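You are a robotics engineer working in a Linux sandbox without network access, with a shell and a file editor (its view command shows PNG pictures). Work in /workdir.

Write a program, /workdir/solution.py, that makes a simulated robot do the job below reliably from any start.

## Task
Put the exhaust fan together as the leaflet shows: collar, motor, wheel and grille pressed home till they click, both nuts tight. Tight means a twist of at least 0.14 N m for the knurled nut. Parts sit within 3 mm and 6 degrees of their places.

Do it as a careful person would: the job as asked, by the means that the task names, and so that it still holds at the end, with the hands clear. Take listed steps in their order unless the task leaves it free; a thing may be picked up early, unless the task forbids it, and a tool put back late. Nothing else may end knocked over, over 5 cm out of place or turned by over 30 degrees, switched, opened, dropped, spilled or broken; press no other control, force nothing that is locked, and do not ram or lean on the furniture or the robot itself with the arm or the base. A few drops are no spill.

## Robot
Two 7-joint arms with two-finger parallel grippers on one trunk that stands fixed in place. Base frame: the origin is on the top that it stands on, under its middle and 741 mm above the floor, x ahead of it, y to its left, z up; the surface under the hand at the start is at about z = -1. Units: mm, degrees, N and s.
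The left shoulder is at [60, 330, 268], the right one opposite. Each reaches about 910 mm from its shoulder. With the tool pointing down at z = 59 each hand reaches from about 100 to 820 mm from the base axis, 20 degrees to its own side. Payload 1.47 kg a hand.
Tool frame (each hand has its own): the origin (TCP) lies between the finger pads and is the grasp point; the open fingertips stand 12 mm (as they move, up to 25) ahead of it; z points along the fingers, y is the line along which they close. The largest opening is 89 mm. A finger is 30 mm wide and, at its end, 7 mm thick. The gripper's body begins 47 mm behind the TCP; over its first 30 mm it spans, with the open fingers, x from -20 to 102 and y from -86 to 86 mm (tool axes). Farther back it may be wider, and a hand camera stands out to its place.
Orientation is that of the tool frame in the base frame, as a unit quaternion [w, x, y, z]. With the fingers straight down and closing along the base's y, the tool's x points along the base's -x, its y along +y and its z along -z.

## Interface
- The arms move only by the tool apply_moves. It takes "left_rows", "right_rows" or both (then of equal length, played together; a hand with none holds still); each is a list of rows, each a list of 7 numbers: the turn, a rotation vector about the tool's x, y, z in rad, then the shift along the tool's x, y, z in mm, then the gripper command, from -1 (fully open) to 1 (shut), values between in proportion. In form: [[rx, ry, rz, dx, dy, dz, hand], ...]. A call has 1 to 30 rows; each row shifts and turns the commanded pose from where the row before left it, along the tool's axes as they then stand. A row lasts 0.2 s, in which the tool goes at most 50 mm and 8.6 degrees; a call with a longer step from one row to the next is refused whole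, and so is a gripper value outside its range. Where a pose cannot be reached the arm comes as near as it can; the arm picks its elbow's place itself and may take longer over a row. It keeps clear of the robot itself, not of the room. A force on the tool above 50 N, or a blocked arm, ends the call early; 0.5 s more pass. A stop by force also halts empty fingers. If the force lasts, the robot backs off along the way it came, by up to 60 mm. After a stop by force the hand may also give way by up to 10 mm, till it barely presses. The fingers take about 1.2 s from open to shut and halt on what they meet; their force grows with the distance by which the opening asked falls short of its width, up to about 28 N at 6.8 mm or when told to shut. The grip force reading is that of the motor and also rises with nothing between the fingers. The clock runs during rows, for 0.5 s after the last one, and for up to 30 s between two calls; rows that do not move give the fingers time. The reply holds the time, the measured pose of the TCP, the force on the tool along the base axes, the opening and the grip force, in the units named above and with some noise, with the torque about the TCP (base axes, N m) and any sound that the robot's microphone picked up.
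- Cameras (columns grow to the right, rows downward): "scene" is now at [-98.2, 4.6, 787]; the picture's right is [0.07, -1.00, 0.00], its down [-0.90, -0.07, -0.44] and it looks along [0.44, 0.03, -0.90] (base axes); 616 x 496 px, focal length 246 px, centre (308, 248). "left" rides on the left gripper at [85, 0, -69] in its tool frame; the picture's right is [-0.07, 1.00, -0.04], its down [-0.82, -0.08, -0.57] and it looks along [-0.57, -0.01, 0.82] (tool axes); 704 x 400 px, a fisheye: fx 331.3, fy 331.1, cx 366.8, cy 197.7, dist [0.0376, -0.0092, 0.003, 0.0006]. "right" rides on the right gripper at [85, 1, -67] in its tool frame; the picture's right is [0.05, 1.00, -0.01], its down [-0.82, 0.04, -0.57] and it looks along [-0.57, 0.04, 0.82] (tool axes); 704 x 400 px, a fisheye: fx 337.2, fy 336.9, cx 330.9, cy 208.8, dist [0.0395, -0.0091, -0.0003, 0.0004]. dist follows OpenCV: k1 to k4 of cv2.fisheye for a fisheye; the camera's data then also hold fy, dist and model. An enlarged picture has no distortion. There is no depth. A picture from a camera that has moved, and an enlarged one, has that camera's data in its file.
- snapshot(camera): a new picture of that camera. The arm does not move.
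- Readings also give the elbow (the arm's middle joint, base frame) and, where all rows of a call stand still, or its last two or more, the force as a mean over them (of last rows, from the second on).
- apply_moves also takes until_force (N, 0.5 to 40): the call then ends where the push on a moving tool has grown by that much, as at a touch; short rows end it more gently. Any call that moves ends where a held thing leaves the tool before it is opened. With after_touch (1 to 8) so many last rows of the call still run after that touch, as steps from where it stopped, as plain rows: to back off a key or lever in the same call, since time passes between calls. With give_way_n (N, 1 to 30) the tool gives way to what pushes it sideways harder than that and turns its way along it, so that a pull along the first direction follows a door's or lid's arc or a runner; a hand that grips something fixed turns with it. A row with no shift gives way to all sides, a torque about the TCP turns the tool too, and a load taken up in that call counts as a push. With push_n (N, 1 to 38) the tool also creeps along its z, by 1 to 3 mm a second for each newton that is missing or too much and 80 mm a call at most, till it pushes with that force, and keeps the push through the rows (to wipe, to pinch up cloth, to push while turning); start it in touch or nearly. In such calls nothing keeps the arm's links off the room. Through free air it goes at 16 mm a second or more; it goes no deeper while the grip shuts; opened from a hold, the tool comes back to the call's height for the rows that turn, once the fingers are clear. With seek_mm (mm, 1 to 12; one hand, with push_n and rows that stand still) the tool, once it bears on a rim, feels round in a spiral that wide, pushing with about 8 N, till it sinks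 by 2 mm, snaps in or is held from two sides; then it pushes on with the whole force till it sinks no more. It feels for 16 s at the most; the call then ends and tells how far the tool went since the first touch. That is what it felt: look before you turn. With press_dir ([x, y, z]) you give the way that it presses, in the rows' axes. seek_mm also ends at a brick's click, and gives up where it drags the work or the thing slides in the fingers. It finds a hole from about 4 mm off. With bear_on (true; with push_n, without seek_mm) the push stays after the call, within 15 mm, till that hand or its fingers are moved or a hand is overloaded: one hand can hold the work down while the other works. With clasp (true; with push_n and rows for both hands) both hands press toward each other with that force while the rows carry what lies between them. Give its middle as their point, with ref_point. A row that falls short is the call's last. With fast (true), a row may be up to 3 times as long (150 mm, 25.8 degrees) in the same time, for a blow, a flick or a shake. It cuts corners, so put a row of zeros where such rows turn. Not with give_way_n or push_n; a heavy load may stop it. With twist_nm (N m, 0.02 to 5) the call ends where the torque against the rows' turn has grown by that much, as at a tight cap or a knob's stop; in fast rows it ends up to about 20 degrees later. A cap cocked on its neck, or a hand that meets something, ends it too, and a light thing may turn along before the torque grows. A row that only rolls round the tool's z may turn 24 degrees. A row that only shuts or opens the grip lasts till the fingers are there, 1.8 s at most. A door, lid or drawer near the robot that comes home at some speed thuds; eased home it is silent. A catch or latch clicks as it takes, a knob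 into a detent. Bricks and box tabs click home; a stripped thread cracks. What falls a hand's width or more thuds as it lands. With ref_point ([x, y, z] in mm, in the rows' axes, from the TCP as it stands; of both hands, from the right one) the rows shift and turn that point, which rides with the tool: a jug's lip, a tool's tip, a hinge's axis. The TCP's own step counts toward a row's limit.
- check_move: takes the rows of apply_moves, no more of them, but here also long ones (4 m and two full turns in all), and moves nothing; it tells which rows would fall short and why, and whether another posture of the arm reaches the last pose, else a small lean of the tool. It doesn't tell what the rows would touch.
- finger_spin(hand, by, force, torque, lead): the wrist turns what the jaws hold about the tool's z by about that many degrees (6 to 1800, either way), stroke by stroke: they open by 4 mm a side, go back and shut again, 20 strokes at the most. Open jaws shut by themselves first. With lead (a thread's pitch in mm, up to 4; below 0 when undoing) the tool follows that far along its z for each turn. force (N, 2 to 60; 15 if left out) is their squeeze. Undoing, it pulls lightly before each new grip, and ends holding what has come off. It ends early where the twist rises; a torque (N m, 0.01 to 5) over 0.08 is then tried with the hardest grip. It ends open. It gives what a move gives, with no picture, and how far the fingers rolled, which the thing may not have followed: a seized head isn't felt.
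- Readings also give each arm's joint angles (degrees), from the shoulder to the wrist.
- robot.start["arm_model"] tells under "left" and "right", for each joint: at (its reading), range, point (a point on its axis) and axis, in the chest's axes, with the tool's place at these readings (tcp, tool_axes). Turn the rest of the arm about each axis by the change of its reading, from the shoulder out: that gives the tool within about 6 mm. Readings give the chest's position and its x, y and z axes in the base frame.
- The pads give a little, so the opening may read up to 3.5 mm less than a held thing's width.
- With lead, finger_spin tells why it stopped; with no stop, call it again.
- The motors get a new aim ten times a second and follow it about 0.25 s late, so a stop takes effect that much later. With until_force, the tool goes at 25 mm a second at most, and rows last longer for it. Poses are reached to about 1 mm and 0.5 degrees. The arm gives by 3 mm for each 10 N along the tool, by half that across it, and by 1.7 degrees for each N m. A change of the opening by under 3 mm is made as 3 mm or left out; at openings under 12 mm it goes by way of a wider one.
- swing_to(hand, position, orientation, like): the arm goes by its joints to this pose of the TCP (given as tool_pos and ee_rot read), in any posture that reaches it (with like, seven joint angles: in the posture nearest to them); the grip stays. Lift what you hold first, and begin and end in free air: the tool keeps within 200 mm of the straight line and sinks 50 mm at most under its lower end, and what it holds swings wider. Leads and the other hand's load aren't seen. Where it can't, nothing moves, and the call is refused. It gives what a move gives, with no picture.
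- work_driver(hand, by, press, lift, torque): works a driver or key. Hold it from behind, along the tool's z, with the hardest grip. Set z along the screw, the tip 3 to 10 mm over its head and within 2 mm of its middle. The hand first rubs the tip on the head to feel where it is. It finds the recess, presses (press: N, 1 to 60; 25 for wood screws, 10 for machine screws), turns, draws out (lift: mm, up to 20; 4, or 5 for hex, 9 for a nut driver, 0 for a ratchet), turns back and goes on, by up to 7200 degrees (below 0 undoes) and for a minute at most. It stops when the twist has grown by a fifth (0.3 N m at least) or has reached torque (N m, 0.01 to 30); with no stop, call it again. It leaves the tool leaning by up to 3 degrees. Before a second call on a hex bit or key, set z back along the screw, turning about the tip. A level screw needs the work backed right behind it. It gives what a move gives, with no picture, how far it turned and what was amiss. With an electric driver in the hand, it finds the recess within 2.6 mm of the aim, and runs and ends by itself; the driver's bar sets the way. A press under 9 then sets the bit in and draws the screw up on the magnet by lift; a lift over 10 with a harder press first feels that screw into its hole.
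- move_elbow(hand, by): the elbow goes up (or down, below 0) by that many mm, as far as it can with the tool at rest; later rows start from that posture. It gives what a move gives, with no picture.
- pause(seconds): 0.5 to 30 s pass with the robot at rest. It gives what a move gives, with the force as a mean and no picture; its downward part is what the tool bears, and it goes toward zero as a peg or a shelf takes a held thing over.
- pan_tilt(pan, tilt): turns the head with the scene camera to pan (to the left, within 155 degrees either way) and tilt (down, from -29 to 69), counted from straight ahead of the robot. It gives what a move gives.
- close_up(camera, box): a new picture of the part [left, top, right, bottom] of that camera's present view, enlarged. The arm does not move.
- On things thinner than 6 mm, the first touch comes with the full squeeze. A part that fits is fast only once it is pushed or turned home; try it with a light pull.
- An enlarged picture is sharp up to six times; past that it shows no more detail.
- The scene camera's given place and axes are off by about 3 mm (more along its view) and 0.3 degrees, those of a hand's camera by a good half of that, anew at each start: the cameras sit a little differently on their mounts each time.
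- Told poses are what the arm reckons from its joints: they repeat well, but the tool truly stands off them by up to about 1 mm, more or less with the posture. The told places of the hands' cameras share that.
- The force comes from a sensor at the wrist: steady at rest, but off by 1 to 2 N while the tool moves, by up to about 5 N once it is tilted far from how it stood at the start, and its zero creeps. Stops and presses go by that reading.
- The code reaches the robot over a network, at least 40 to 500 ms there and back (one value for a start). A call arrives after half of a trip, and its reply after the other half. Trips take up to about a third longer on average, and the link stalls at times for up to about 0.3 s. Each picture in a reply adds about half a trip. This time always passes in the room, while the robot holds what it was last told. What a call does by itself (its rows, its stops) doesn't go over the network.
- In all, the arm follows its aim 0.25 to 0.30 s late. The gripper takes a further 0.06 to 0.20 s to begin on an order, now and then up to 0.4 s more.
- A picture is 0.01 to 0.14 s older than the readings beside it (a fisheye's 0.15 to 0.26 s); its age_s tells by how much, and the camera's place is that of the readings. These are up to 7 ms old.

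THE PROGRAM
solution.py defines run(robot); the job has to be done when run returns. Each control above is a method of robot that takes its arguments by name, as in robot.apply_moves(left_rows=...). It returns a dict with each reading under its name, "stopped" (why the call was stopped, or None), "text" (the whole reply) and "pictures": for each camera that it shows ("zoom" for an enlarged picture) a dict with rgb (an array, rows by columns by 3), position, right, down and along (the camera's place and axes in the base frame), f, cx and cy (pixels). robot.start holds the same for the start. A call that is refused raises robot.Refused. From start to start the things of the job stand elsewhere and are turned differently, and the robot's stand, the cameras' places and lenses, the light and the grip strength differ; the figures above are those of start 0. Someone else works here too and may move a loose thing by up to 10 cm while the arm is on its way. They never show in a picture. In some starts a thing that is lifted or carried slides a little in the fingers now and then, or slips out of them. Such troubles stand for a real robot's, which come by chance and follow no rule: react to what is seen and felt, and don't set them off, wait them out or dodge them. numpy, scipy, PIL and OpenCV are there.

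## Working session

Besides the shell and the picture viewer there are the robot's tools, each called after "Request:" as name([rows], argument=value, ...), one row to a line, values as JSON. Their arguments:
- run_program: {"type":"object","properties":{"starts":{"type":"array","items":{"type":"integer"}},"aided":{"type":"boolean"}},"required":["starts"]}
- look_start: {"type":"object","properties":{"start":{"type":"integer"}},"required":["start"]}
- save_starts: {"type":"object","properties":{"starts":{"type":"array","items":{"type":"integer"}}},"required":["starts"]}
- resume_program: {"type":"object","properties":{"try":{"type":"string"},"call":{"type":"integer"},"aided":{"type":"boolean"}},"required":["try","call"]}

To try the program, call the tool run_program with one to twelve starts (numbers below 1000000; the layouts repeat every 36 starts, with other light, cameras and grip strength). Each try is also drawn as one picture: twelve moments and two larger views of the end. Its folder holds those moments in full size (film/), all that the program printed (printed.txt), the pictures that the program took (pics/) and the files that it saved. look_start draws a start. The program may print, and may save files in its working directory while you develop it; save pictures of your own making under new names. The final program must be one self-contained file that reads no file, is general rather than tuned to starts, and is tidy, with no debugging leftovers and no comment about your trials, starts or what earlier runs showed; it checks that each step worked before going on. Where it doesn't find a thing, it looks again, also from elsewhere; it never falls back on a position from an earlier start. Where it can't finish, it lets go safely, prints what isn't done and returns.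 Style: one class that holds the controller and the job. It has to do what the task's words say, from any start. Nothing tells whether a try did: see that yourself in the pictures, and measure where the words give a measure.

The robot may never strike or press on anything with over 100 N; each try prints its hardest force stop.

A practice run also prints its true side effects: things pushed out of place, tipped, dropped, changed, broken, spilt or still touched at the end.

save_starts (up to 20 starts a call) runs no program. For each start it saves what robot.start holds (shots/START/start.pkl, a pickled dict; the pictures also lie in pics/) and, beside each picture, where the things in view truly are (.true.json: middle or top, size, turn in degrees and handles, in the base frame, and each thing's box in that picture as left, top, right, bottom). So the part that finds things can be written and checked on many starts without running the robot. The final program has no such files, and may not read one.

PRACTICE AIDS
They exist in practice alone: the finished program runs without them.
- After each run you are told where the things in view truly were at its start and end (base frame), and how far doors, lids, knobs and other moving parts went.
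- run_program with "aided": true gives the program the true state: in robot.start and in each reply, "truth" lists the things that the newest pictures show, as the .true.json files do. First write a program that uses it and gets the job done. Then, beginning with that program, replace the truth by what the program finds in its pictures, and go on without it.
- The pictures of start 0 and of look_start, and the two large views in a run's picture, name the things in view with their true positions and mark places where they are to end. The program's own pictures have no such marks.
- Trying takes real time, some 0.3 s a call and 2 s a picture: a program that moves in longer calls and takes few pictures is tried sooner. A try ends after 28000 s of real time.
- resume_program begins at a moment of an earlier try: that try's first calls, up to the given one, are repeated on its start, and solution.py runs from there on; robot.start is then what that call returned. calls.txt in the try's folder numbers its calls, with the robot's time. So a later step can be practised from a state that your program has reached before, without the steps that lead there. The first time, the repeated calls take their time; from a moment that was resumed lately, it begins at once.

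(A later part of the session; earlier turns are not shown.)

```bash
cd /workdir && cat src/c_*.py src/d_*.py
```

```text
# ---------------------------------------------------------------- pictures

def camera_pose(picture):
    pose = shift(*picture['position'])
    pose[:3, :3] = Rotation.from_matrix(np.array([picture[k] for k in ('right', 'down', 'along')]).T).as_matrix()
    return pose


def lens_pixels(lens, points):
    """Where points, given in a camera's own axes, lie in its plain picture."""
    sideways = np.maximum(norm(points[:, :2]), 1e-9)
    angle = np.minimum(np.arctan2(sideways, points[:, 2]), 1.3)
    if lens.get('model') == 'fisheye':
        radius = angle * np.polyval([*lens['dist'][::-1], 1], angle ** 2)
    else:
        radius = np.tan(angle)
    return np.array([lens['cx'], lens['cy']]) + lens['f'] * points[:, :2] * (radius / sideways)[:, None]


def slopes(image):
    return [cv2.Sobel(image, cv2.CV_32F, *order, scale=1 / 8) for order in ((1, 0), (0, 1))]


def edge_field(dx, dy, faint):
    """Edge directions as doubled-angle vectors, of length near 1 on edges well above the faint level."""
    xx, yy, xy = (np.einsum('ijk,ijk->ij', a, b) for a, b in ((dx, dx), (dy, dy), (dx, dy)))
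    strongest = cv2.dilate(xx + yy, np.ones((3, 3), np.uint8))
    return np.dstack([xx - yy, 2 * xy]) / (strongest + np.float32(faint ** 2))[..., None]


def doubled(normals):
    return np.stack([normals[:, 0] ** 2 - normals[:, 1] ** 2, 2 * normals[:, 0] * normals[:, 1]], 1)


def make_view(picture, mount, robot_bodies):
    """An undistorted picture, made ready for matching."""
    image = cv2.GaussianBlur(16 * np.sqrt(picture['rgb'].astype(np.float32) + 20), (0, 0), 0.9)
    dx, dy = slopes(image)
    faint = max(2.5 * float(np.median(np.hypot(norm(dx[::4, ::4]), norm(dy[::4, ::4])))), 1.2)
    return SimpleNamespace(rgb=picture['rgb'], image=image, dx=dx, dy=dy, faint=min(faint, 4.0),
                           field=edge_field(dx, dy, 1.5 * min(faint, 4.0)), pose=camera_pose(picture) @ mount,
                           f=picture['f'], centre=np.array([picture['cx'], picture['cy']]) - 0.5,
                           size=np.array(image.shape[1::-1]), robot=robot_bodies)


def project(view, points):
    local = apply(inverse(view.pose), points)
    return view.centre + view.f * local[..., :2] / np.maximum(local[..., 2:], 1.0)


def in_frame(view, pixels, border=3):
    return ((pixels >= border) & (pixels <= view.size - 1 - border)).all(-1)


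def sample(image, pixels):
    return cv2.remap(image, pixels.astype(np.float32), None, cv2.INTER_LINEAR, borderMode=cv2.BORDER_REPLICATE)


def in_sight(points, eye, bodies):
    """Which points the eye sees past the bodies, each of them (solids, pose)."""
    seen = np.ones(len(points), bool)
    for solids, pose in bodies:
        back = inverse(pose)
        seen[seen] = ~hidden(solids, apply(back, points[seen]), apply(back, eye))
    return seen


def seen_edges(part, pose, view, others):
    """The part's edge points and directions that the view can show, and their share of those facing it."""
    eye = apply(inverse(pose), view.pose[:3, 3])
    rims, rims_along = outlines(part.solids, eye, part.spacing)
    points, along = np.r_[part.points, rims], np.r_[part.along, rims_along]
    facing = ~hidden(part.solids, points, eye) & (norm(np.cross(along, eye - points)) > 0.15 * norm(eye - points))
    points, along = points[facing], along[facing]
    placed = apply(pose, points)
    seen = in_frame(view, project(view, placed))
    seen[seen] = in_sight(placed[seen], view.pose[:3, 3], [*view.robot, *others])
    return points[seen], along[seen], seen.mean()


def edge_pixels(view, pose, frame, points, along):
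    """Pixels and normals of edge points, and how the pixels move with a step of the frame."""
    placed = apply(pose, points)
    pixels = project(view, placed)
    tangents = project(view, apply(pose, points + 0.1 * along)) - pixels
    normals = tangents[:, ::-1] * [1, -1] / np.maximum(norm(tangents), 1e-9)[:, None]
    axes = frame[:3, :3].T
    motions = [*axes, *(np.radians(np.cross(axis, placed - frame[:3, 3])) for axis in axes)]
    return pixels, normals, np.stack([project(view, placed + 0.01 * m) - pixels for m in motions], -1) * 100


def edge_offsets(view, pixels, normals, width):
    """How far along the normals the picture's edges lie, and how sure each is, from 0 to 1."""
    steps = np.arange(-int(2.5 * width) - 2, int(2.5 * width) + 3)
    grid = pixels[:, None] + steps[:, None] * normals[:, None]
    dx, dy = sample(view.dx, grid), sample(view.dy, grid)
    nx, ny = normals.T[:, :, None, None]
    across, lengthwise = norm(dx * nx + dy * ny), norm(dx * ny - dy * nx)[:, 1:-1]
    before, here, after = across[:, :-2], across[:, 1:-1], across[:, 2:]
    peak = (here > before) & (here >= after) & (here > 1.8 * lengthwise)
    offsets = steps[1:-1] + peak * 0.5 * (before - after) / np.minimum(before - 2 * here + after, -1e-6)
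    weights = peak * here ** 4 / (here ** 4 + view.faint ** 4) * np.exp(-0.5 * (offsets / width) ** 2)
    return (weights ** 2 * offsets).sum(1) / ((weights ** 2).sum(1) + 1e-12), weights.max(1)


def fit(part, pose, views, spread, others=(), frame=None):
    """Lays the part's edges onto the pictures' edges.

    spread says how far off the pose may be, along and about the frame's axes. The result holds the
    pose, the share of the part in view (seen) and the share of that which met an edge (score).
    """
    frame = shift(*apply(pose, part.middle)) if frame is None else frame
    local, spread, step = inverse(frame) @ pose, np.asarray(spread, float), np.zeros(6)
    random = np.random.default_rng(0)

    def sightings():
        found = [(view, view.f / max(apply(inverse(view.pose) @ pose, part.middle)[2], 50),
                  *seen_edges(part, frame @ from_step(step) @ local, view, others)) for view in views]
        return [entry for entry in found if len(entry[2]) >= 12]

    shown = sightings()
    if not shown:
        return SimpleNamespace(pose=pose, score=0.0, seen=0.0)
    stride = max(1, sum(len(entry[2]) for entry in shown) // 200)
    rough = [(view, scale, *edge_pixels(view, pose, frame, points[::stride], along[::stride]))
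             for view, scale, points, along, _ in shown]
    effect = np.sqrt(np.concatenate([(motion ** 2).sum(1) / scale ** 2 for _, scale, _, _, motion in rough]).mean(0))
    trials = np.r_[[step], random.uniform(-2, 2, (2000, 6)) * spread]
    for blur in np.geomspace(max(0.4 * (spread * effect).max(), 0.8), 0.5, 5):
        merit = 0.0
        for view, scale, pixels, normals, motion in rough:
            size = 2 * max(1, round(blur * scale)) + 1
            field = cv2.blur(cv2.blur(view.field, (size, size)), (size, size))
            moved = pixels + (trials @ motion.reshape(-1, 6).T).reshape(len(trials), -1, 2)
            merit = merit + np.einsum('tnk,nk->t', sample(field, moved), doubled(normals))
        best = trials[np.argsort(-merit)[:25]]
        jitter = random.normal(size=(1000, 6)) * np.minimum(0.7 * blur / (effect + 1e-6), 0.5 * spread)
        trials = np.r_[best, np.clip(np.repeat(best, 40, 0) + jitter, -2.2 * spread, 2.2 * spread)]
    step = best[0]
    for widths in ((1.2, 0.8, 0.6), (0.5, 0.4, 0.3, 0.3, 0.45)):
        shown = sightings()
        if not shown:
            return SimpleNamespace(pose=pose, score=0.0, seen=0.0)
        for width in widths:
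            now = frame @ from_step(step)
            firmness, pull, sure = np.diag(spread ** -2), -step / spread ** 2, []
            for view, scale, points, along, _ in shown:
                pixels, normals, motion = edge_pixels(view, now @ local, now, points, along)
                window = max(width * scale, 0.6 + 1.2 * width)
                offsets, weights = edge_offsets(view, pixels, normals, window)
                rows = np.einsum('nk,nkj->nj', normals, motion) / (2 * window)
                firmness = firmness + rows.T @ (rows * weights[:, None])
                pull = pull + rows.T @ (weights * offsets) / (2 * window)
                sure.append(weights)
            step = step + np.linalg.solve(firmness, pull)
    return SimpleNamespace(pose=frame @ from_step(step) @ local, score=float(np.concatenate(sure).mean()),
                           seen=min(1.0, sum(entry[4] for entry in shown)))


def evidence(part, pose, views, others):
    """How many of the part's edge points the views bear out, less a share of those that they don't."""
    total = 0.0
    for view in views:
        points, along, _ = seen_edges(part, pose, view, others)
        if len(points):
            pixels, normals, _ = edge_pixels(view, pose, pose, points, along)
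            total += (edge_offsets(view, pixels, normals, 1.5)[1] - 0.3).sum()
    return total


def tones(colours):
    """Log brightness and log red-to-blue ratio."""
    logs = np.log(colours.reshape(-1, 3) + 10.0)
    return logs.mean(1), logs[:, 0] - logs[:, 2]


def has_colour(part, pose, views):
    """Whether the pictures show the part's colour there, measured against the mat around it."""
    view = max(views, key=lambda v: in_frame(v, project(v, apply(pose, part.skin))).sum())
    middle = project(view, apply(pose, part.middle))
    inside = middle + 0.85 * (project(view, apply(pose, part.skin)) - middle)
    angle = np.linspace(0, 2 * np.pi, 60)
    ring = np.stack([np.cos(angle), np.sin(angle)], 1) * norm(inside - middle).max()
    around = middle + np.r_[1.3 * ring, 1.7 * ring, 2.2 * ring]
    inside, around = inside[in_frame(view, inside)], around[in_frame(view, around)]
    if min(len(inside), len(around)) < 10:
        return False
    light, warmth = np.median(tones(sample(view.rgb, inside[None])), axis=1)
    mat_light, mat_warmth = tones(sample(view.rgb, around[None]))
    mat = mat_warmth <= np.percentile(mat_warmth, 40)
    return (part.light[0] < light - np.median(mat_light[mat]) < part.light[1]
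            and part.warmth[0] < warmth - np.median(mat_warmth[mat]) < part.warmth[1])


def mat_points(view):
    """Points of the table's plane at which the view shows the blue mat that the robot stands on."""
    ticks = np.arange(-1400.0, 1400.0, 10.0)
    grid = np.stack(np.meshgrid(ticks, ticks, [0.0]), -1)[:, :, 0]
    pixels = project(view, grid)
    shown = in_frame(view, pixels)
    light, warmth = (t.reshape(shown.shape) for t in tones(sample(cv2.blur(view.rgb, (3, 3)), pixels)))
    near = norm(grid) < 350
    bluest = near & (warmth <= np.percentile(warmth[near], 25))
    alike = (np.abs(warmth - np.median(warmth[bluest])) < 0.11) & (np.abs(light - np.median(light[bluest])) < 0.4)
    patches = cv2.morphologyEx((shown & alike).astype(np.uint8), cv2.MORPH_OPEN, np.ones((5, 5), np.uint8))
    _, labels, sizes, _ = cv2.connectedComponentsWithStats(patches)
    patches[sizes[labels, cv2.CC_STAT_AREA] < 200] = 0
    groups = cv2.connectedComponents(cv2.dilate(patches, np.ones((31, 31), np.uint8)))[1]
    return grid[(patches > 0) & (groups == np.median(groups[bluest]))][:, :2].astype(np.float32)


def make_plan(views, table, low, high, cell=1.25):
    """The edges of views that were all taken from one place, as seen from above on the table's plane."""
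    eye = views[0].pose[:3, 3]
    grid = np.stack(np.meshgrid(np.arange(low[0], high[0], cell), np.arange(low[1], high[1], cell), [table]), -1)
    field = np.zeros((*grid.shape[:2], 2), np.float32)
    for view in views:
        pixels = project(view, grid[:, :, 0])
        covered = in_frame(view, pixels)
        coarser = max(cell * view.f / (eye[2] - table), 1.0)
        image = cv2.GaussianBlur(view.image, (0, 0), 0.35 * coarser)
        field[covered] = edge_field(*slopes(sample(image, pixels)), 1.5 * view.faint * np.sqrt(coarser))[covered]
    return SimpleNamespace(views=views, field=field, eye=eye, table=table, low=np.array(low, float),
                           high=np.array(high, float), cell=cell)


def blank_out(plan, points):
    """Takes the edges of a known thing, given by points on its skin, out of the plan."""
    rays = points - plan.eye
    cells = (plan.eye[:2] + rays[:, :2] * (plan.table - plan.eye[2]) / np.minimum(rays[:, 2:], -1) - plan.low) / plan.cell
    cv2.fillConvexPoly(plan.field, cv2.convexHull(np.clip(cells, -9000, 9000).astype(np.int32)), 0)


def likely_poses(part, rest, plan, count=150):
    """The poses on the table at which the part's level edges meet the plan's edges best."""
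    points, along = apply(rest, part.points), part.along @ rest[:3, :3].T
    eyes = [apply(inverse(rest) @ turn('z', a), [400, 0, 800]) for a in range(20, 360, 90)]
    use = (np.abs(along[:, 2]) < 0.1) & (sum(~hidden(part.solids, part.points, eye) for eye in eyes) >= 3)
    points, directions = points[use], -doubled(along[use, :2])
    levels = np.round(points[:, 2] / 8)
    extent = norm(points[:, :2]).max()
    cell = float(np.clip(extent / 18, 1.5, 7))
    half = int(extent / cell) + 2
    size = tuple(int(n) for n in (plan.high - plan.low) / cell)
    smooth = cv2.GaussianBlur(plan.field, (0, 0), 0.6 * cell / plan.cell)
    layers = []
    for level in np.unique(levels):
        if np.mean(levels == level) > 0.04:
            grow = (plan.eye[2] - plan.table) / (plan.eye[2] - plan.table - points[levels == level, 2].mean())
            corner = plan.eye[:2] + grow * (plan.low - half * cell - plan.eye[:2]) - plan.low
            layers.append((levels == level, cv2.warpAffine(
                smooth, np.c_[np.eye(2) * grow * cell, corner] / plan.cell, (size[0] + 2 * half, size[1] + 2 * half),
                flags=cv2.INTER_LINEAR | cv2.WARP_INVERSE_MAP)))
    repeat = part.repeat if rest[2, 2] > 0.99 else 360
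    best, best_yaw = np.full(size[::-1], -np.inf, np.float32), np.zeros(size[::-1], np.float32)
    for yaw in np.linspace(0, repeat, int(np.radians(repeat) * extent / (1.8 * cell)) + 1, endpoint=False):
        column, row = np.round(apply(turn('z', yaw), points)[:, :2] / cell).astype(int).T + half
        turned = directions @ turn('z', 2 * yaw)[:2, :2].T
        merit = 0.0
        for chosen, layer in layers:
            pattern = np.zeros((2 * half + 1, 2 * half + 1, 2), np.float32)
            np.add.at(pattern, (row[chosen], column[chosen]), turned[chosen])
            merit = merit + cv2.matchTemplate(layer, pattern, cv2.TM_CCORR)
        best_yaw[merit > best] = yaw
        best = np.maximum(best, merit)
    rows, columns = np.nonzero((best == cv2.dilate(best, np.ones((7, 7), np.uint8))) & (best > 0.03 * len(points)))
    order = np.argsort(-best[rows, columns])[:count]
    return [shift(*(plan.low + cell * np.array([c, r])), plan.table) @ turn('z', best_yaw[r, c]) @ rest
            for r, c in zip(rows[order], columns[order])]


# ---------------------------------------------------------------- the robot's body

FULL_OPENING = 89.0


def fingertip(width):
    """How far the fingertips stand ahead of the TCP at this opening."""
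    return np.sqrt(55.0 ** 2 - (width / 2 - 9.0) ** 2) - 30.0


def finger_solids(width):
    tip, inner = fingertip(width), width / 2
    return [solid for s in SIDES for solid in (
        box(15, (s * inner, s * (inner + 7.5)), (tip - 22, tip)),
        box(15, (s * inner, s * (inner + 13)), (tip - 38, tip - 22)))]


def palm_solids(width):
    """The finger joints, the gripper's body and the camera on its bracket."""
    tip, inner = fingertip(width), width / 2
    return [box(21, 42, (-77, -47)), box(38, 52, (-150, -77)), box((66, 104), 20, (-100, -50)),
            box((38, 95), 12, (-150, -100))] + [solid for s in SIDES for solid in (
                box(15, (s * inner, s * (inner + 25)), (tip - 52, tip - 38)),
                box(17, (s * (inner + 12), s * max(inner + 42, 58)), (-95, tip - 52)))]


@functools.cache
def hand_balls(width):
    """Points all over the hand and their radii."""
    fingers, palm = skin_points(finger_solids(width), 10), skin_points(palm_solids(width), 26)
    return np.r_[fingers, palm], np.r_[np.zeros(len(fingers)), np.full(len(palm), 6.0)]


# The outline of the open fingers, as a hand's camera sees it.
FINGER_OUTLINE = shape([line for s in SIDES for line in (
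    box((-14.35, -14.35), (44.45 * s, 44.45 * s), (-23.6, 7.4)), box((-11.4, 13.3), (44.45 * s, 44.45 * s), (10.4, 10.4)),
    box((17.3, 17.3), (46.5 * s, 50.6 * s), (10.9, 10.9)), box((17.3, 17.3), (50.6 * s, 50.6 * s), (-6.6, 10.4)))], 0.5)

# Where a handle may lie on the pads, as (off their middle, behind their tips), the firmest first.
PAD_SPOTS = [(0, 14), (0, 11), (5, 11), (-5, 11), (0, 8), (6, 8), (-6, 8), (6, 5.5), (-6, 5.5), (10, 7), (-10, 7),
             (10, 4), (-10, 4), (13, 5), (-13, 5), (13, 2.5), (-13, 2.5)]
STEEPEST = 64


@functools.cache
def grips(name):
    """The ways to grip a part, leaving out those that differ by a likeness; each with its tool poses in the part's frame."""
    found, part = [], [(shape_of(name).hull, np.eye(4))]
    for number, place in enumerate(HANDLES[name.split()[0]]):
        opening = min(round(place.width + 14), FULL_OPENING)
        hand = np.r_[hand_balls(opening)[0], creases(finger_solids(place.width + 5) + palm_solids(opening)[:1], 3)[0]]
        for frame, pitch in itertools.product(place.frames, range(0, 360, 15)):
            tools = np.array([frame @ turn('y', pitch) @ shift(x, 0, z - fingertip(place.width)) for x, z in PAD_SPOTS])
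            free = clearance(part, carried(tools, hand), 1.9 + 3 * (hand[:, 2] < -45), 1.0) > 0
            if free.any():
                found.append(SimpleNamespace(tools=tools[free], costs=0.5 * min(number, 3) + (np.flatnonzero(free) / 12) ** 3,
                                             width=place.width, opening=opening))
    return found


def holds(name, pose):
    """The ways to grip a part from above where it lies, with the fingers clear of what it lies on."""
    part, found = shape_of(name), []
    floor = apply(pose, part.points)[:, 2].min()
    for (kind, grip), twin in itertools.product(enumerate(grips(name)), likenesses(part, 15)):
        first = pose @ twin @ grip.tools[0]
        if lean(-first[:3, 2]) < STEEPEST and (abs(first[2, 1]) < 0.14 or part.repeat and abs(first[2, 1]) < 0.6):
            for spot in np.flatnonzero(lowest_tips(pose @ twin @ grip.tools, grip.width) > floor + 1.5)[:1]:
                found.append(SimpleNamespace(name=name, kind=(kind, spot), tool=twin @ grip.tools[spot], width=grip.width,
                                             opening=grip.opening, cost=grip.costs[spot], pose=pose))
    return found


def can_rest(hold, rest):
    """Whether a part that is held so can be set down in that way of lying."""
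    tool = rest @ hold.tool
    return lean(-tool[:3, 2]) < STEEPEST and abs(tool[2, 1]) < 0.2 and lowest_tips(tool[None], hold.width)[0] > -5


def lowest_tips(tools, width):
    corners = np.array([(15 * a, (width / 2 + 10) * b, fingertip(width)) for a in SIDES for b in SIDES])
    return carried(tools, corners)[..., 2].min(1)


def limb(start, end, radius):
    """A cylinder from one point to another, as (solids, pose)."""
    length = norm(end - start)
    pose = shift(*start) @ turn('z', heading(end - start)) @ turn('y', lean((end - start) / length))
    return [tube(radius, (-0.7 * radius, length + 0.7 * radius))], pose


def make_arm(model, chest):
    tool = shift(*model['tcp'])
    tool[:3, :3] = Rotation.from_matrix(np.transpose(model['tool_axes'])).as_matrix()
    axes = np.array(model['axis']) @ chest[:3, :3].T
    low, high = np.array(model['range']).T
    points = apply(chest, model['point'])
    return SimpleNamespace(at=np.array(model['at']), points=points, axes=axes / norm(axes)[:, None],
                           tool=chest @ tool, low=low, high=high, shoulder=points[0], sense=np.sign(axes[0, 2]))


def forward(arm, angles):
    """Tool poses, joint points and joint axes for rows of joint angles."""
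    moved = np.tile(np.eye(4), (len(angles), 1, 1))
    points, axes = [], []
    for point, axis, change in zip(arm.points, arm.axes, np.radians(angles - arm.at).T):
        points.append(moved[:, :3, :3] @ point + moved[:, :3, 3])
        axes.append(moved[:, :3, :3] @ axis)
        twist = np.zeros((4, 4))
        twist[:3, :3] = [[0, -axis[2], axis[1]], [axis[2], 0, -axis[0]], [-axis[1], axis[0], 0]]
        twist[:3, 3] = -twist[:3, :3] @ point
        moved = moved @ (np.eye(4) + np.sin(change)[:, None, None] * twist
                         + (1 - np.cos(change))[:, None, None] * (twist @ twist))
    return moved @ arm.tool, np.stack(points, 1), np.stack(axes, 1)


def elbow_up(arm, poses):
    """First guesses of joint angles: the arm in an upright plane through the wrist."""
    reach = poses[:, :3, 3] - 247 * poses[:, :3, 2] - arm.shoulder
    bearing = heading(reach.T)
    yaw = np.degrees(np.arctan2(poses[:, 1, 0] + poses[:, 0, 1], poses[:, 0, 0] - poses[:, 1, 1]))
    angles = np.tile([0.0, -10, 0, 120, 0, 70, 0], (len(poses), 1))
    angles[:, 0], angles[:, 6] = arm.sense * bearing, arm.sense * wrap(bearing - yaw)
    return angles


def solve(arm, poses, start=None):
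    """Joint angles for tool poses, near the given ones, and which of the poses they reach."""
    poses = np.asarray(poses)
    angles = elbow_up(arm, poses) if start is None else np.array(np.broadcast_to(start, (len(poses), 7)), float)
    low, high = np.maximum(arm.low + 3, [-180, -100, -180, 30, -180, -180, -180]), arm.high - 3
    ease = np.array([1, 1, 0.25, 1, 1, 1, 1])
    busy = np.arange(len(poses))
    for _ in range(45):
        tools, points, axes = forward(arm, angles[busy])
        miss = np.c_[(poses[busy, :3, 3] - tools[:, :3, 3]) / 300,
                     Rotation.from_matrix(poses[busy, :3, :3] @ tools[:, :3, :3].transpose(0, 2, 1)).as_rotvec()]
        effect = np.concatenate([np.cross(axes, tools[:, None, :3, 3] - points) / 300, axes], 2) * ease[:, None]
        left = np.abs(miss).max(1) > 5e-4
        busy, miss, effect = busy[left], miss[left], effect[left]
        if not len(busy):
            break
        change = ease * (effect @ np.linalg.solve(effect.transpose(0, 2, 1) @ effect + 5e-4 * np.eye(6),
                                                  miss[..., None]))[..., 0]
        change *= np.minimum(1, 0.35 / np.abs(change).max(1, keepdims=True))
        angles[busy] = np.clip(angles[busy] + np.degrees(change), low, high)
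    return angles, ~np.isin(np.arange(len(poses)), busy)


def strain(arm, angles):
    """A cost for postures that are near a joint's end, near full stretch or twisted."""
    room = np.minimum(angles - arm.low, arm.high - angles)
    near_end = (np.maximum(0, 1 - room / [25, 25, 25, 14, 25, 25, 35]) ** 2).sum(-1)
    return (6 * near_end + 3 * np.maximum(0, 1 - (angles[..., 3] - 28) / 30) ** 2
            + (angles[..., 2] / 60) ** 2 + 0.3 * (angles[..., 6] / 175) ** 2)


def skeleton(arm, postures):
    """The arm's links as (start, end, radius), from the shoulder to the wrist, for rows of joint angles."""
    _, points, axes = forward(arm, postures)
    shoulder, _, upper, elbow, wrist, _, flange = points.transpose(1, 0, 2)
    _, inward, up, across, fore, hinge, out = arm.sense * axes.transpose(1, 0, 2)
    chain = [(shoulder, 54), (shoulder + 68 * inward, 52), (shoulder + 68 * inward + 90 * up, 52),
             (shoulder + 150 * up, 52), (upper, 52), (elbow, 50), (elbow - 68 * across, 48),
             (wrist - 280 * fore - 68 * across, 46), (wrist - 200 * fore, 44), (wrist - 60 * fore, 46),
             (wrist + 45 * hinge, 46), (wrist - 45 * hinge, 46), (flange - 97 * out, 42), (flange, 42)]
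    return [(start, end, radius) for (start, radius), (end, _) in zip(chain, chain[1:])]


def arm_balls(links):
    """Balls along the links, and their radii."""
    shares = np.linspace(0.25, 1, 4)[:, None]
    return (np.concatenate([a[:, None] + shares * (b - a)[:, None] for a, b, _ in links], 1),
            np.repeat([radius for _, _, radius in links], len(shares)))


def carried(tools, points):
    """Where points of the tool frame lie at each of the tool poses."""
    return points @ tools[:, :3, :3].transpose(0, 2, 1) + tools[:, None, :3, 3]


def clearance(bodies, points, radii=0.0, enough=60.0):
    """The least gap between each row of balls and the bodies; gaps beyond enough count as enough."""
    radii = np.broadcast_to(radii, points.shape[:-1])
    middles = points.mean(1)
    spans = (norm(points - middles[:, None]) + radii).max(1)
    least = np.full(len(points), enough)
    for solids, pose in bodies:
        back = inverse(pose)
        low, high = np.min([s.low for s in solids], 0), np.max([s.high for s in solids], 0)
        local = apply(back, middles)
        rows = norm(local - np.clip(local, low, high)) < spans + least
        if rows.any():
            local = apply(back, points[rows])
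            gaps = norm(local - np.clip(local, low, high)) - radii[rows]
            near = gaps <= np.maximum(least[rows, None], 0)
            gaps[near] = distance(solids, local[near]) - radii[rows][near]
            least[rows] = np.minimum(least[rows], gaps.min(1))
    return least


MAST = [([tube(55, (-10, 62)), box((-118, 66), 20, (84, 104)), tube(36, (62, 84))], np.eye(4)),
        limb(np.array([-14.0, 0, 100]), np.array([-148.0, 0, 730]), 18)]
ARM_BASE = [box(75, 75, (-15, 0)), tube(63, (0, 15)), tube(48, (0, 230)), box((-115, 0), 28, (0, 70))]
```

```bash
cd /workdir && sed -n 1,380p src/e_job.py
```

```text
# ---------------------------------------------------------------- the controller and the job

HANDS = ('left', 'right')
THINGS = ('housing', 'grille', 'plate', 'leaflet', 'wheel', 'collar', 'block', 'flap', 'motor', 'nut 1', 'nut 2')
COVERS = ('plate', 'grille')
LEVEL = 0.05
MAT_LENGTH = 1200
TUCKED = np.array([0, -25, 0, 66, 0, 139, 0])
SWEEP = np.array([8, 8, 8, 7, 4, 4, 2])
NUT_PITCH = 1.0
NUT_TORQUE = 0.22


def other(hand):
    return HANDS[1 - HANDS.index(hand)]


def cheapest(options):
    return min((option for option in options if np.isfinite(option.cost)), key=lambda option: option.cost, default=None)


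def changed(record, **values):
    return SimpleNamespace(**{**vars(record), **values})


class FanAssembly:
    """Finds the parts and fits them in the leaflet's order. A step that goes wrong raises RuntimeError."""

    def __init__(self, robot):
        self.robot = robot
        self.state = robot.start
        chest = shift(*self.state['chest position'])
        chest[:3, :3] = np.transpose(self.state['chest axes'])
        self.arms = {hand: make_arm(self.state['arm_model'][hand], chest) for hand in HANDS}
        self.homes = {hand: solve(arm, [shift(*arm.shoulder[:2], 560) @ turn('z', 20 * np.sign(arm.shoulder[1]))
                                        @ shift(340) @ turn('x', 180)])[0][0] for hand, arm in self.arms.items()}
        self.lenses = dict(self.state['pictures'])
        self.mounts = {hand: inverse(self.tool(hand)) @ camera_pose(self.lenses[hand]) for hand in HANDS}
        self.trims = {}
        self.openings = {hand: FULL_OPENING for hand in HANDS}
        self.table = -5.0
        self.mat = np.zeros((0, 2), np.float32)
        self.pan = None
        self.poses = {}
        self.measured = set()
        self.last_seen = {}
        self.fitted = {}
        self.misses = []
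        self.load = None
        self.heard = ''

    def note(self, *what):
        pass

    def dump(self, tag):
        pass

    # ------------------------------------------------------------ readings and moves

    def tool(self, hand):
        pose = shift(*self.state[hand + '_tool_pos'])
        pose[:3, :3] = Rotation.from_quat(self.state[hand + '_ee_rot'], scalar_first=True).as_matrix()
        return pose

    def angles(self, hand):
        return np.array(self.state[hand + '_joint angles'])

    def width(self, hand):
        return self.state[hand + '_gripper_width']

    def call(self, control, **arguments):
        try:
            reply = getattr(self.robot, control)(**arguments)
        except self.robot.Refused as refusal:
            raise RuntimeError(f'{control} was refused: {refusal}') from refusal
        if 'left_tool_pos' in reply:
            self.state = reply
        self.heard += ''.join(line for line in reply['text'].splitlines() if line.startswith('heard'))
        if self.load:
            name = self.load.name
            self.poses[name] = self.tool(self.load.hand) @ inverse(self.load.tool)
            if self.width(self.load.hand) < self.load.width - 5.5 or 'left the tool' in (reply.get('stopped') or ''):
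                self.load = None
                self.lose(name, 'slipped out of the fingers')
        return reply

    def forget(self, name):
        self.last_seen[name] = self.poses.pop(name)
        self.measured.discard(name)

    def lose(self, name, how):
        self.forget(name)
        raise RuntimeError(f'the {name} {how}')

    def play(self, hand, steps, **options):
        """Sends steps of the tool as rows; tells why they were stopped, if they were."""
        jaws = 1 - 2 * float(np.clip(self.openings[hand], 0, FULL_OPENING)) / FULL_OPENING
        rows = [[*np.radians(step[3:]).tolist(), *step[:3].tolist(), jaws] for step in steps]
        for first in range(0, len(rows), 30):
            stopped = self.call('apply_moves', **{hand + '_rows': rows[first:first + 30]}, **options)['stopped']
            if stopped:
                return stopped
        return None

    def move(self, hand, *poses, stride=20.0, **options):
        """Takes the tool along straight lines through the poses; tells how far short of the last it ended."""
        track = [self.tool(hand)]
        for pose in poses:
            start = track[-1]
            far, turned = apart(start, pose)
            count = int(max(far / stride, turned / 6)) + 1
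            track += [between(start, pose, (i + 1) / count) for i in range(count)]
        self.play(hand, [to_step(inverse(a) @ b) for a, b in zip(track, track[1:] + track[-1:])], **options)
        return apart(self.tool(hand), poses[-1])[0]

    def push_down(self, hand, force, **options):
        self.play(hand, np.zeros((6, 6)), push_n=force, press_dir=(-self.tool(hand)[2, :3]).tolist(), **options)

    def grip(self, hand, opening):
        self.openings[hand] = opening
        self.play(hand, np.zeros((1, 6)))
        return self.width(hand)

    def swing(self, hand, angles, pose=None):
        pose = forward(self.arms[hand], angles[None])[0][0] if pose is None else pose
        reply = self.call('swing_to', hand=hand, position=pose[:3, 3].tolist(), like=angles.tolist(),
                          orientation=Rotation.from_matrix(pose[:3, :3]).as_quat(scalar_first=True).tolist())
        if reply['stopped']:
            raise RuntimeError(f'the {hand} arm was stopped on its way: {reply["stopped"]}')

    # ------------------------------------------------------------ room to move

    def limbs(self, hand, posture, berth=0):
        return [limb(a[0], b[0], radius + berth) for a, b, radius in skeleton(self.arms[hand], posture[None])]

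    def stands(self):
        return MAST + [(ARM_BASE, shift(*arm.shoulder[:2])) for arm in self.arms.values()]

    def shape(self, name):
        return assembly(tuple(self.fitted.items())) if name == 'housing' else shape_of(name)

    def things(self, left_out=None):
        return [(self.shape(name).hull, pose) for name, pose in self.poses.items() if name != left_out]

    def obstacles(self, left_out=None):
        found = self.things(left_out)
        if 'leaflet' in self.poses:
            found.append((LEAFLET_STAND, self.poses['leaflet'] @ turn('x', -60)))
        return found

    def mat_frame(self):
        """The mat's middle, with x along its length, and its half length and half width."""
        middle, size, angle = cv2.minAreaRect(self.mat)
        return shift(*middle) @ turn('z', angle + 90 * (size[1] > size[0])), max(size) / 2, min(size) / 2

    def inside_mat(self, points):
        """How far the points lie inside the mat's edges."""
        frame, *half = self.mat_frame()
        return (half - np.abs(apply(inverse(frame), points)[..., :2])).min(-1)

    def beyond_mat(self):
        """The room past the mat's ends, where other things may stand."""
        frame, half, _ = self.mat_frame()
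        edge = max(half, MAT_LENGTH - half) + 70
        return [([box((edge * s, 2000 * s), 2000, (-100, 480))], frame) for s in SIDES]

    def gauge(self, hand, idle, opening, left_out=None, load=None):
        """A function that gives, for postures, the least gap that arm, hand and load leave to all else."""
        arm = self.arms[hand]
        around = self.obstacles(left_out) + self.limbs(other(hand), idle, berth=15) + [
            (finger_solids(FULL_OPENING) + palm_solids(FULL_OPENING), forward(self.arms[other(hand)], idle[None])[0][0])]
        table, beyond = [([box(3000, 3000, (-500, 0))], shift(z=self.table))], self.beyond_mat()
        points, radii = hand_balls(round(opening))
        if load is not None:
            points, radii = np.r_[points, load], np.r_[radii, np.full(len(load), 0.1)]

        def gaps(postures):
            balls, links = carried(forward(arm, postures)[0], points), skeleton(arm, postures)
            shoulder, girth = arm_balls(links[:2])
            return np.minimum.reduce([clearance(around + self.stands() + beyond, balls, radii),
                                      clearance(table, balls[:, radii > 0], radii[radii > 0]),
                                      clearance(beyond, *arm_balls(links[9:])),
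                                      clearance(around + MAST + table, *arm_balls(links)),
                                      (norm(balls[:, ::9, None] - shoulder[:, None]) - girth - 15).min((1, 2))])
        return gaps

    def rate(self, hand, tools, opening, back, left_out=None):
        """A cost for bringing the tool to each pose from back(pose); infinite where it cannot be done."""
        arm, gaps = self.arms[hand], self.gauge(hand, self.homes[other(hand)], opening, left_out)
        tools = np.array(tools).reshape(-1, 4, 4)
        good = (lean(-tools[:, :3, 2].T) < STEEPEST) & (norm(drawn_back(tools, 247)[:, :3, 3] - arm.shoulder) < 730)
        postures, worst, least = elbow_up(arm, tools), np.zeros(len(tools)), np.full(len(tools), np.inf)
        for share in (0, 1, 0.25, 0.55):
            if good.any():
                postures[good], good[good] = solve(arm, (tools + share * (back(tools) - tools))[good], postures[good])
            if good.any():
                worst, least[good] = np.maximum(worst, strain(arm, postures)), np.minimum(least[good], gaps(postures[good]))
                good &= least > 1.4
        costs = worst + 3 * np.maximum(0, 1 - least / 30) ** 2 + (lean(-tools[:, :3, 2].T) / 45) ** 2
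        for missed in (pose for by, pose in self.misses if by == hand):
            costs += 4 * np.exp(-(norm(tools[:, :3, 3] - missed[:3, 3]) / 70) ** 2
                                - ((tools[:, :3, :3] - missed[:3, :3]) ** 2).sum((1, 2)))
        return np.where(good, costs, np.inf)

    def ways_out(self, hand, posture):
        """Postures over which the arm may leave this one: with the tool raised, drawn toward home or tucked in."""
        arm, home = self.arms[hand], self.homes[hand]
        tool = forward(arm, posture[None])[0][0]
        aside = [np.zeros(2)] + [130 * turn('z', angle)[:2, 0] for angle in range(0, 360, 60)]
        lifted, reached = solve(arm, [shift(*xy, z) @ tool for z in (50, 140) for xy in aside], posture)
        but_turns = np.array([0, 1, 0, 1, 1, 1, 0])
        pulls = (home - posture) * but_turns, (home - posture) * [1, 1, 1, 1, 1, 1, 0], (TUCKED - posture) * but_turns
        return [posture, *lifted[reached], *(posture + share * pull for share in (0.25, 0.5, 1) for pull in pulls)]

    def route(self, hand, goal):
        """The postures of a short way to the goal that keeps clear of everything."""
        start, load = self.angles(hand), {}
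        if self.load and self.load.hand == hand:
            load = {'left_out': self.load.name, 'load': apply(inverse(self.load.tool), shape_of(self.load.name).skin)}
        gaps = self.gauge(hand, self.angles(other(hand)), self.width(hand), **load)
        ends = np.array([start, goal])
        at_ends = gaps(ends)

        def length(a, b):
            return norm((b - a) * SWEEP)

        def free(a, b):
            path = np.linspace(a, b, int(length(a, b) / 20) + 2)
            wanted = np.minimum(berth, (0.6 * at_ends - 2 + berth / 300 * length(path[:, None], ends)).min(1))
            return all((gaps(path[some]) > wanted[some]).all() for some in (slice(0, None, 5), slice(None)))

        for berth in (30, 14):
            firsts, lasts = [start], [goal]
            if not free(start, goal):
                firsts = [posture for posture in self.ways_out(hand, start) if free(start, posture)]
                lasts = [posture for posture in self.ways_out(hand, goal) if free(posture, goal)]
            for first, last in sorted(itertools.product(firsts, lasts),
                                      key=lambda pair: length(start, pair[0]) + length(*pair) + length(pair[1], goal)):
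                if free(first, last):
                    legs = int(max(abs((last - first)[[0, 2]].sum()) / 70, np.abs(last - first).max() / 120)) + 1
                    stops = [start, *np.linspace(first, last, legs + 1), goal]
                    return [b for a, b in zip(stops, stops[1:]) if length(a, b) > 1e-6]
        raise RuntimeError(f'there is no free way for the {hand} arm')

    def park(self, *hands):
        for hand in hands:
            if np.abs(self.angles(hand) - self.homes[hand]).max() > 12 and not (self.load and self.load.hand == hand):
                for stop in self.route(hand, self.homes[hand]):
                    self.swing(hand, stop)

    def travel(self, hand, pose, then):
        """Takes the tool to the pose, in a posture from which it can go on to the pose then."""
        self.park(other(hand))
        self.misses.append((hand, then))
        goal, reached = solve(self.arms[hand], [pose], solve(self.arms[hand], [then])[0])
        if not reached[0]:
            raise RuntimeError(f'the {hand} arm does not reach')
        stops = self.route(hand, goal[0])
        for stop in stops[:-1]:
            self.swing(hand, stop)
        self.swing(hand, goal[0], pose)
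        self.misses.pop()

    # ------------------------------------------------------------ looking

    def zoom(self, camera, low, high):
        size = self.lenses[camera]['rgb'].shape[1::-1]
        low = np.clip(low, 0, np.subtract(size, 40))
        picture = self.call('close_up', camera=camera,
                            box=[int(v) for v in (*low, *np.clip(high, low + 40, size))])['pictures']['zoom']
        bodies = self.stands()
        for hand in HANDS:
            palm = palm_solids(self.width(hand))
            bodies += self.limbs(hand, self.angles(hand))[:8 if hand == camera else None]
            bodies.append((finger_solids(self.width(hand)) + (palm[:2] + palm[4:] if hand == camera else palm),
                           self.tool(hand)))
        return make_view(picture, self.trims.get(camera, np.eye(4)), bodies)

    def pixels(self, camera, points):
        eye = self.tool(camera) @ self.mounts[camera] if camera in HANDS else camera_pose(self.lenses[camera])
        return lens_pixels(self.lenses[camera], apply(inverse(eye), points))

    def look(self, camera, *names, margin=20):
        """An enlarged view of the things, taken once the arm has settled."""
        self.call('pause', seconds=0.5)
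        pixels = self.pixels(camera, np.concatenate([apply(self.poses[n], self.shape(n).skin) for n in names]))
        if camera in HANDS:
            middle = np.array([self.lenses[camera]['cx'], self.lenses[camera]['cy']])
            pixels = np.clip(pixels, middle - [235, 200], middle + [235, 130])
        return self.zoom(camera, pixels.min(0) - margin, pixels.max(0) + margin)

    def wide_view(self, hand):
        middle = self.lenses[hand]['cx']
        return self.zoom(hand, (middle - 200, 0), (middle + 200, 380))

    def scene_views(self, pan):
        """Enlarged views of all of the mat that the head sees in that direction."""
        if pan != self.pan:
            self.call('pan_tilt', pan=pan, tilt=62)
            self.call('pause', seconds=0.5)
            self.pan, self.lenses['scene'] = pan, self.call('snapshot', camera='scene')['pictures']['scene']
        shown = mat_points(make_view(self.lenses['scene'], np.eye(4), []))
        if not len(shown):
            return []
        self.mat = cv2.convexHull(np.r_[self.mat, shown])[:, 0]
        pixels = self.pixels('scene', np.concatenate([np.c_[shown, np.full(len(shown), z)] for z in (0, 100)]))
        low, tile = pixels.min(0), np.ptp(pixels, axis=0) / (3, 2)
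        return [self.zoom('scene', low + tile * at - 3, low + tile * at + tile + 3) for at in np.ndindex(3, 2)]

    def outlooks(self):
        """Groups of views of the mat, each from one place; the later ones are taken only if they are asked for."""
        yield self.scene_views(0)
        for hand in HANDS:
            yield [self.wide_view(hand)]

    def guesses(self, name, views):
        """Poses at which the views may show the thing, each with how far off it may be."""
        part, others = self.shape(name), self.things()
        if name == 'flap' and 'block' in self.poses:
            yield raised(self.poses['block'], 8), (3, 3, 2, 1, 1, 2)
        corners = cv2.boxPoints(cv2.minAreaRect(self.mat))
        plan = make_plan(views, self.table, corners.min(0) - 150, corners.max(0) + 150)
        for known, pose in self.poses.items():
            blank_out(plan, apply(pose, self.shape(known).skin))
        at_first = part.rests[1:2] if name in ('collar', 'leaflet', 'flap') else part.rests[:1]
        for rest in part.rests if name in self.last_seen else at_first:
            likely = (pose for pose in likely_poses(part, rest, plan)
                      if self.inside_mat(apply(pose, part.middle)) > -20
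                      and all(norm(apply(pose, part.middle) - at[:3, 3]) > 22 for _, at in others)
                      and clearance(others + self.stands(), apply(pose, part.skin)[None])[0] > -9
                      and has_colour(part, pose, views))
            for pose in itertools.islice(likely, 5):
                yield pose, (4, 4, 3, LEVEL, LEVEL, 4)

    def search(self, name, outlooks):
        """Looks for a thing, from one place after another till it is sure."""
        part, others, best = self.shape(name), self.things(), SimpleNamespace(merit=0.45, pose=None)
        for views in outlooks:
            for pose, spread in self.guesses(name, views) if views else ():
                found = fit(part, pose, views, spread, others)
                if name == 'housing':
                    twins = [found.pose @ turn('z', angle) for angle in range(0, 360, 90)]
                    found = fit(part, max(twins, key=lambda p: evidence(part, p, views, others)), views, spread, others)
                found.merit = found.score * min(1, 0.5 + found.seen)
                self.note('search', name, found)
                best = max(best, found, key=lambda entry: entry.merit)
                if best.merit > 0.66:
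                    return best.pose
        return best.pose

    def survey(self):
        """Checks that the things still lie where they were, and finds those whose place is not known."""
        self.park(*HANDS)
        names = [name for name in THINGS if name not in self.fitted and not (self.load and self.load.name == name)]
        first, *outlooks = itertools.tee(self.outlooks(), len(names) + 1)
        views = next(first)
        for name in [name for name in names if name in self.poses]:
            found = fit(self.shape(name), self.poses[name], views, (4, 4, 3, LEVEL, LEVEL, 2), self.things(name))
            if found.seen > 0.5 and found.score < 0.45:
                self.note('search', name, found)
                self.forget(name)
        for name, outlook in zip(names, outlooks):
            if name not in self.poses and (pose := self.search(name, outlook)) is not None:
                self.poses[name] = pose
        missing = [name for name in names if name not in self.poses]
        if missing:
            raise RuntimeError(f'not found: {", ".join(missing)}')

    def measure(self, name, view, spread):
        """Learns the exact place of a thing from a hand's view."""
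        found = fit(self.shape(name), self.poses[name], [view], spread, self.things(name))
        self.note('measure', name, found, view)
        if found.seen > 0.1 and found.score < 0.45:
            self.lose(name, 'is no longer where it was')
        if found.score >= 0.45:
            self.poses[name] = found.pose
            self.measured.add(name)
```

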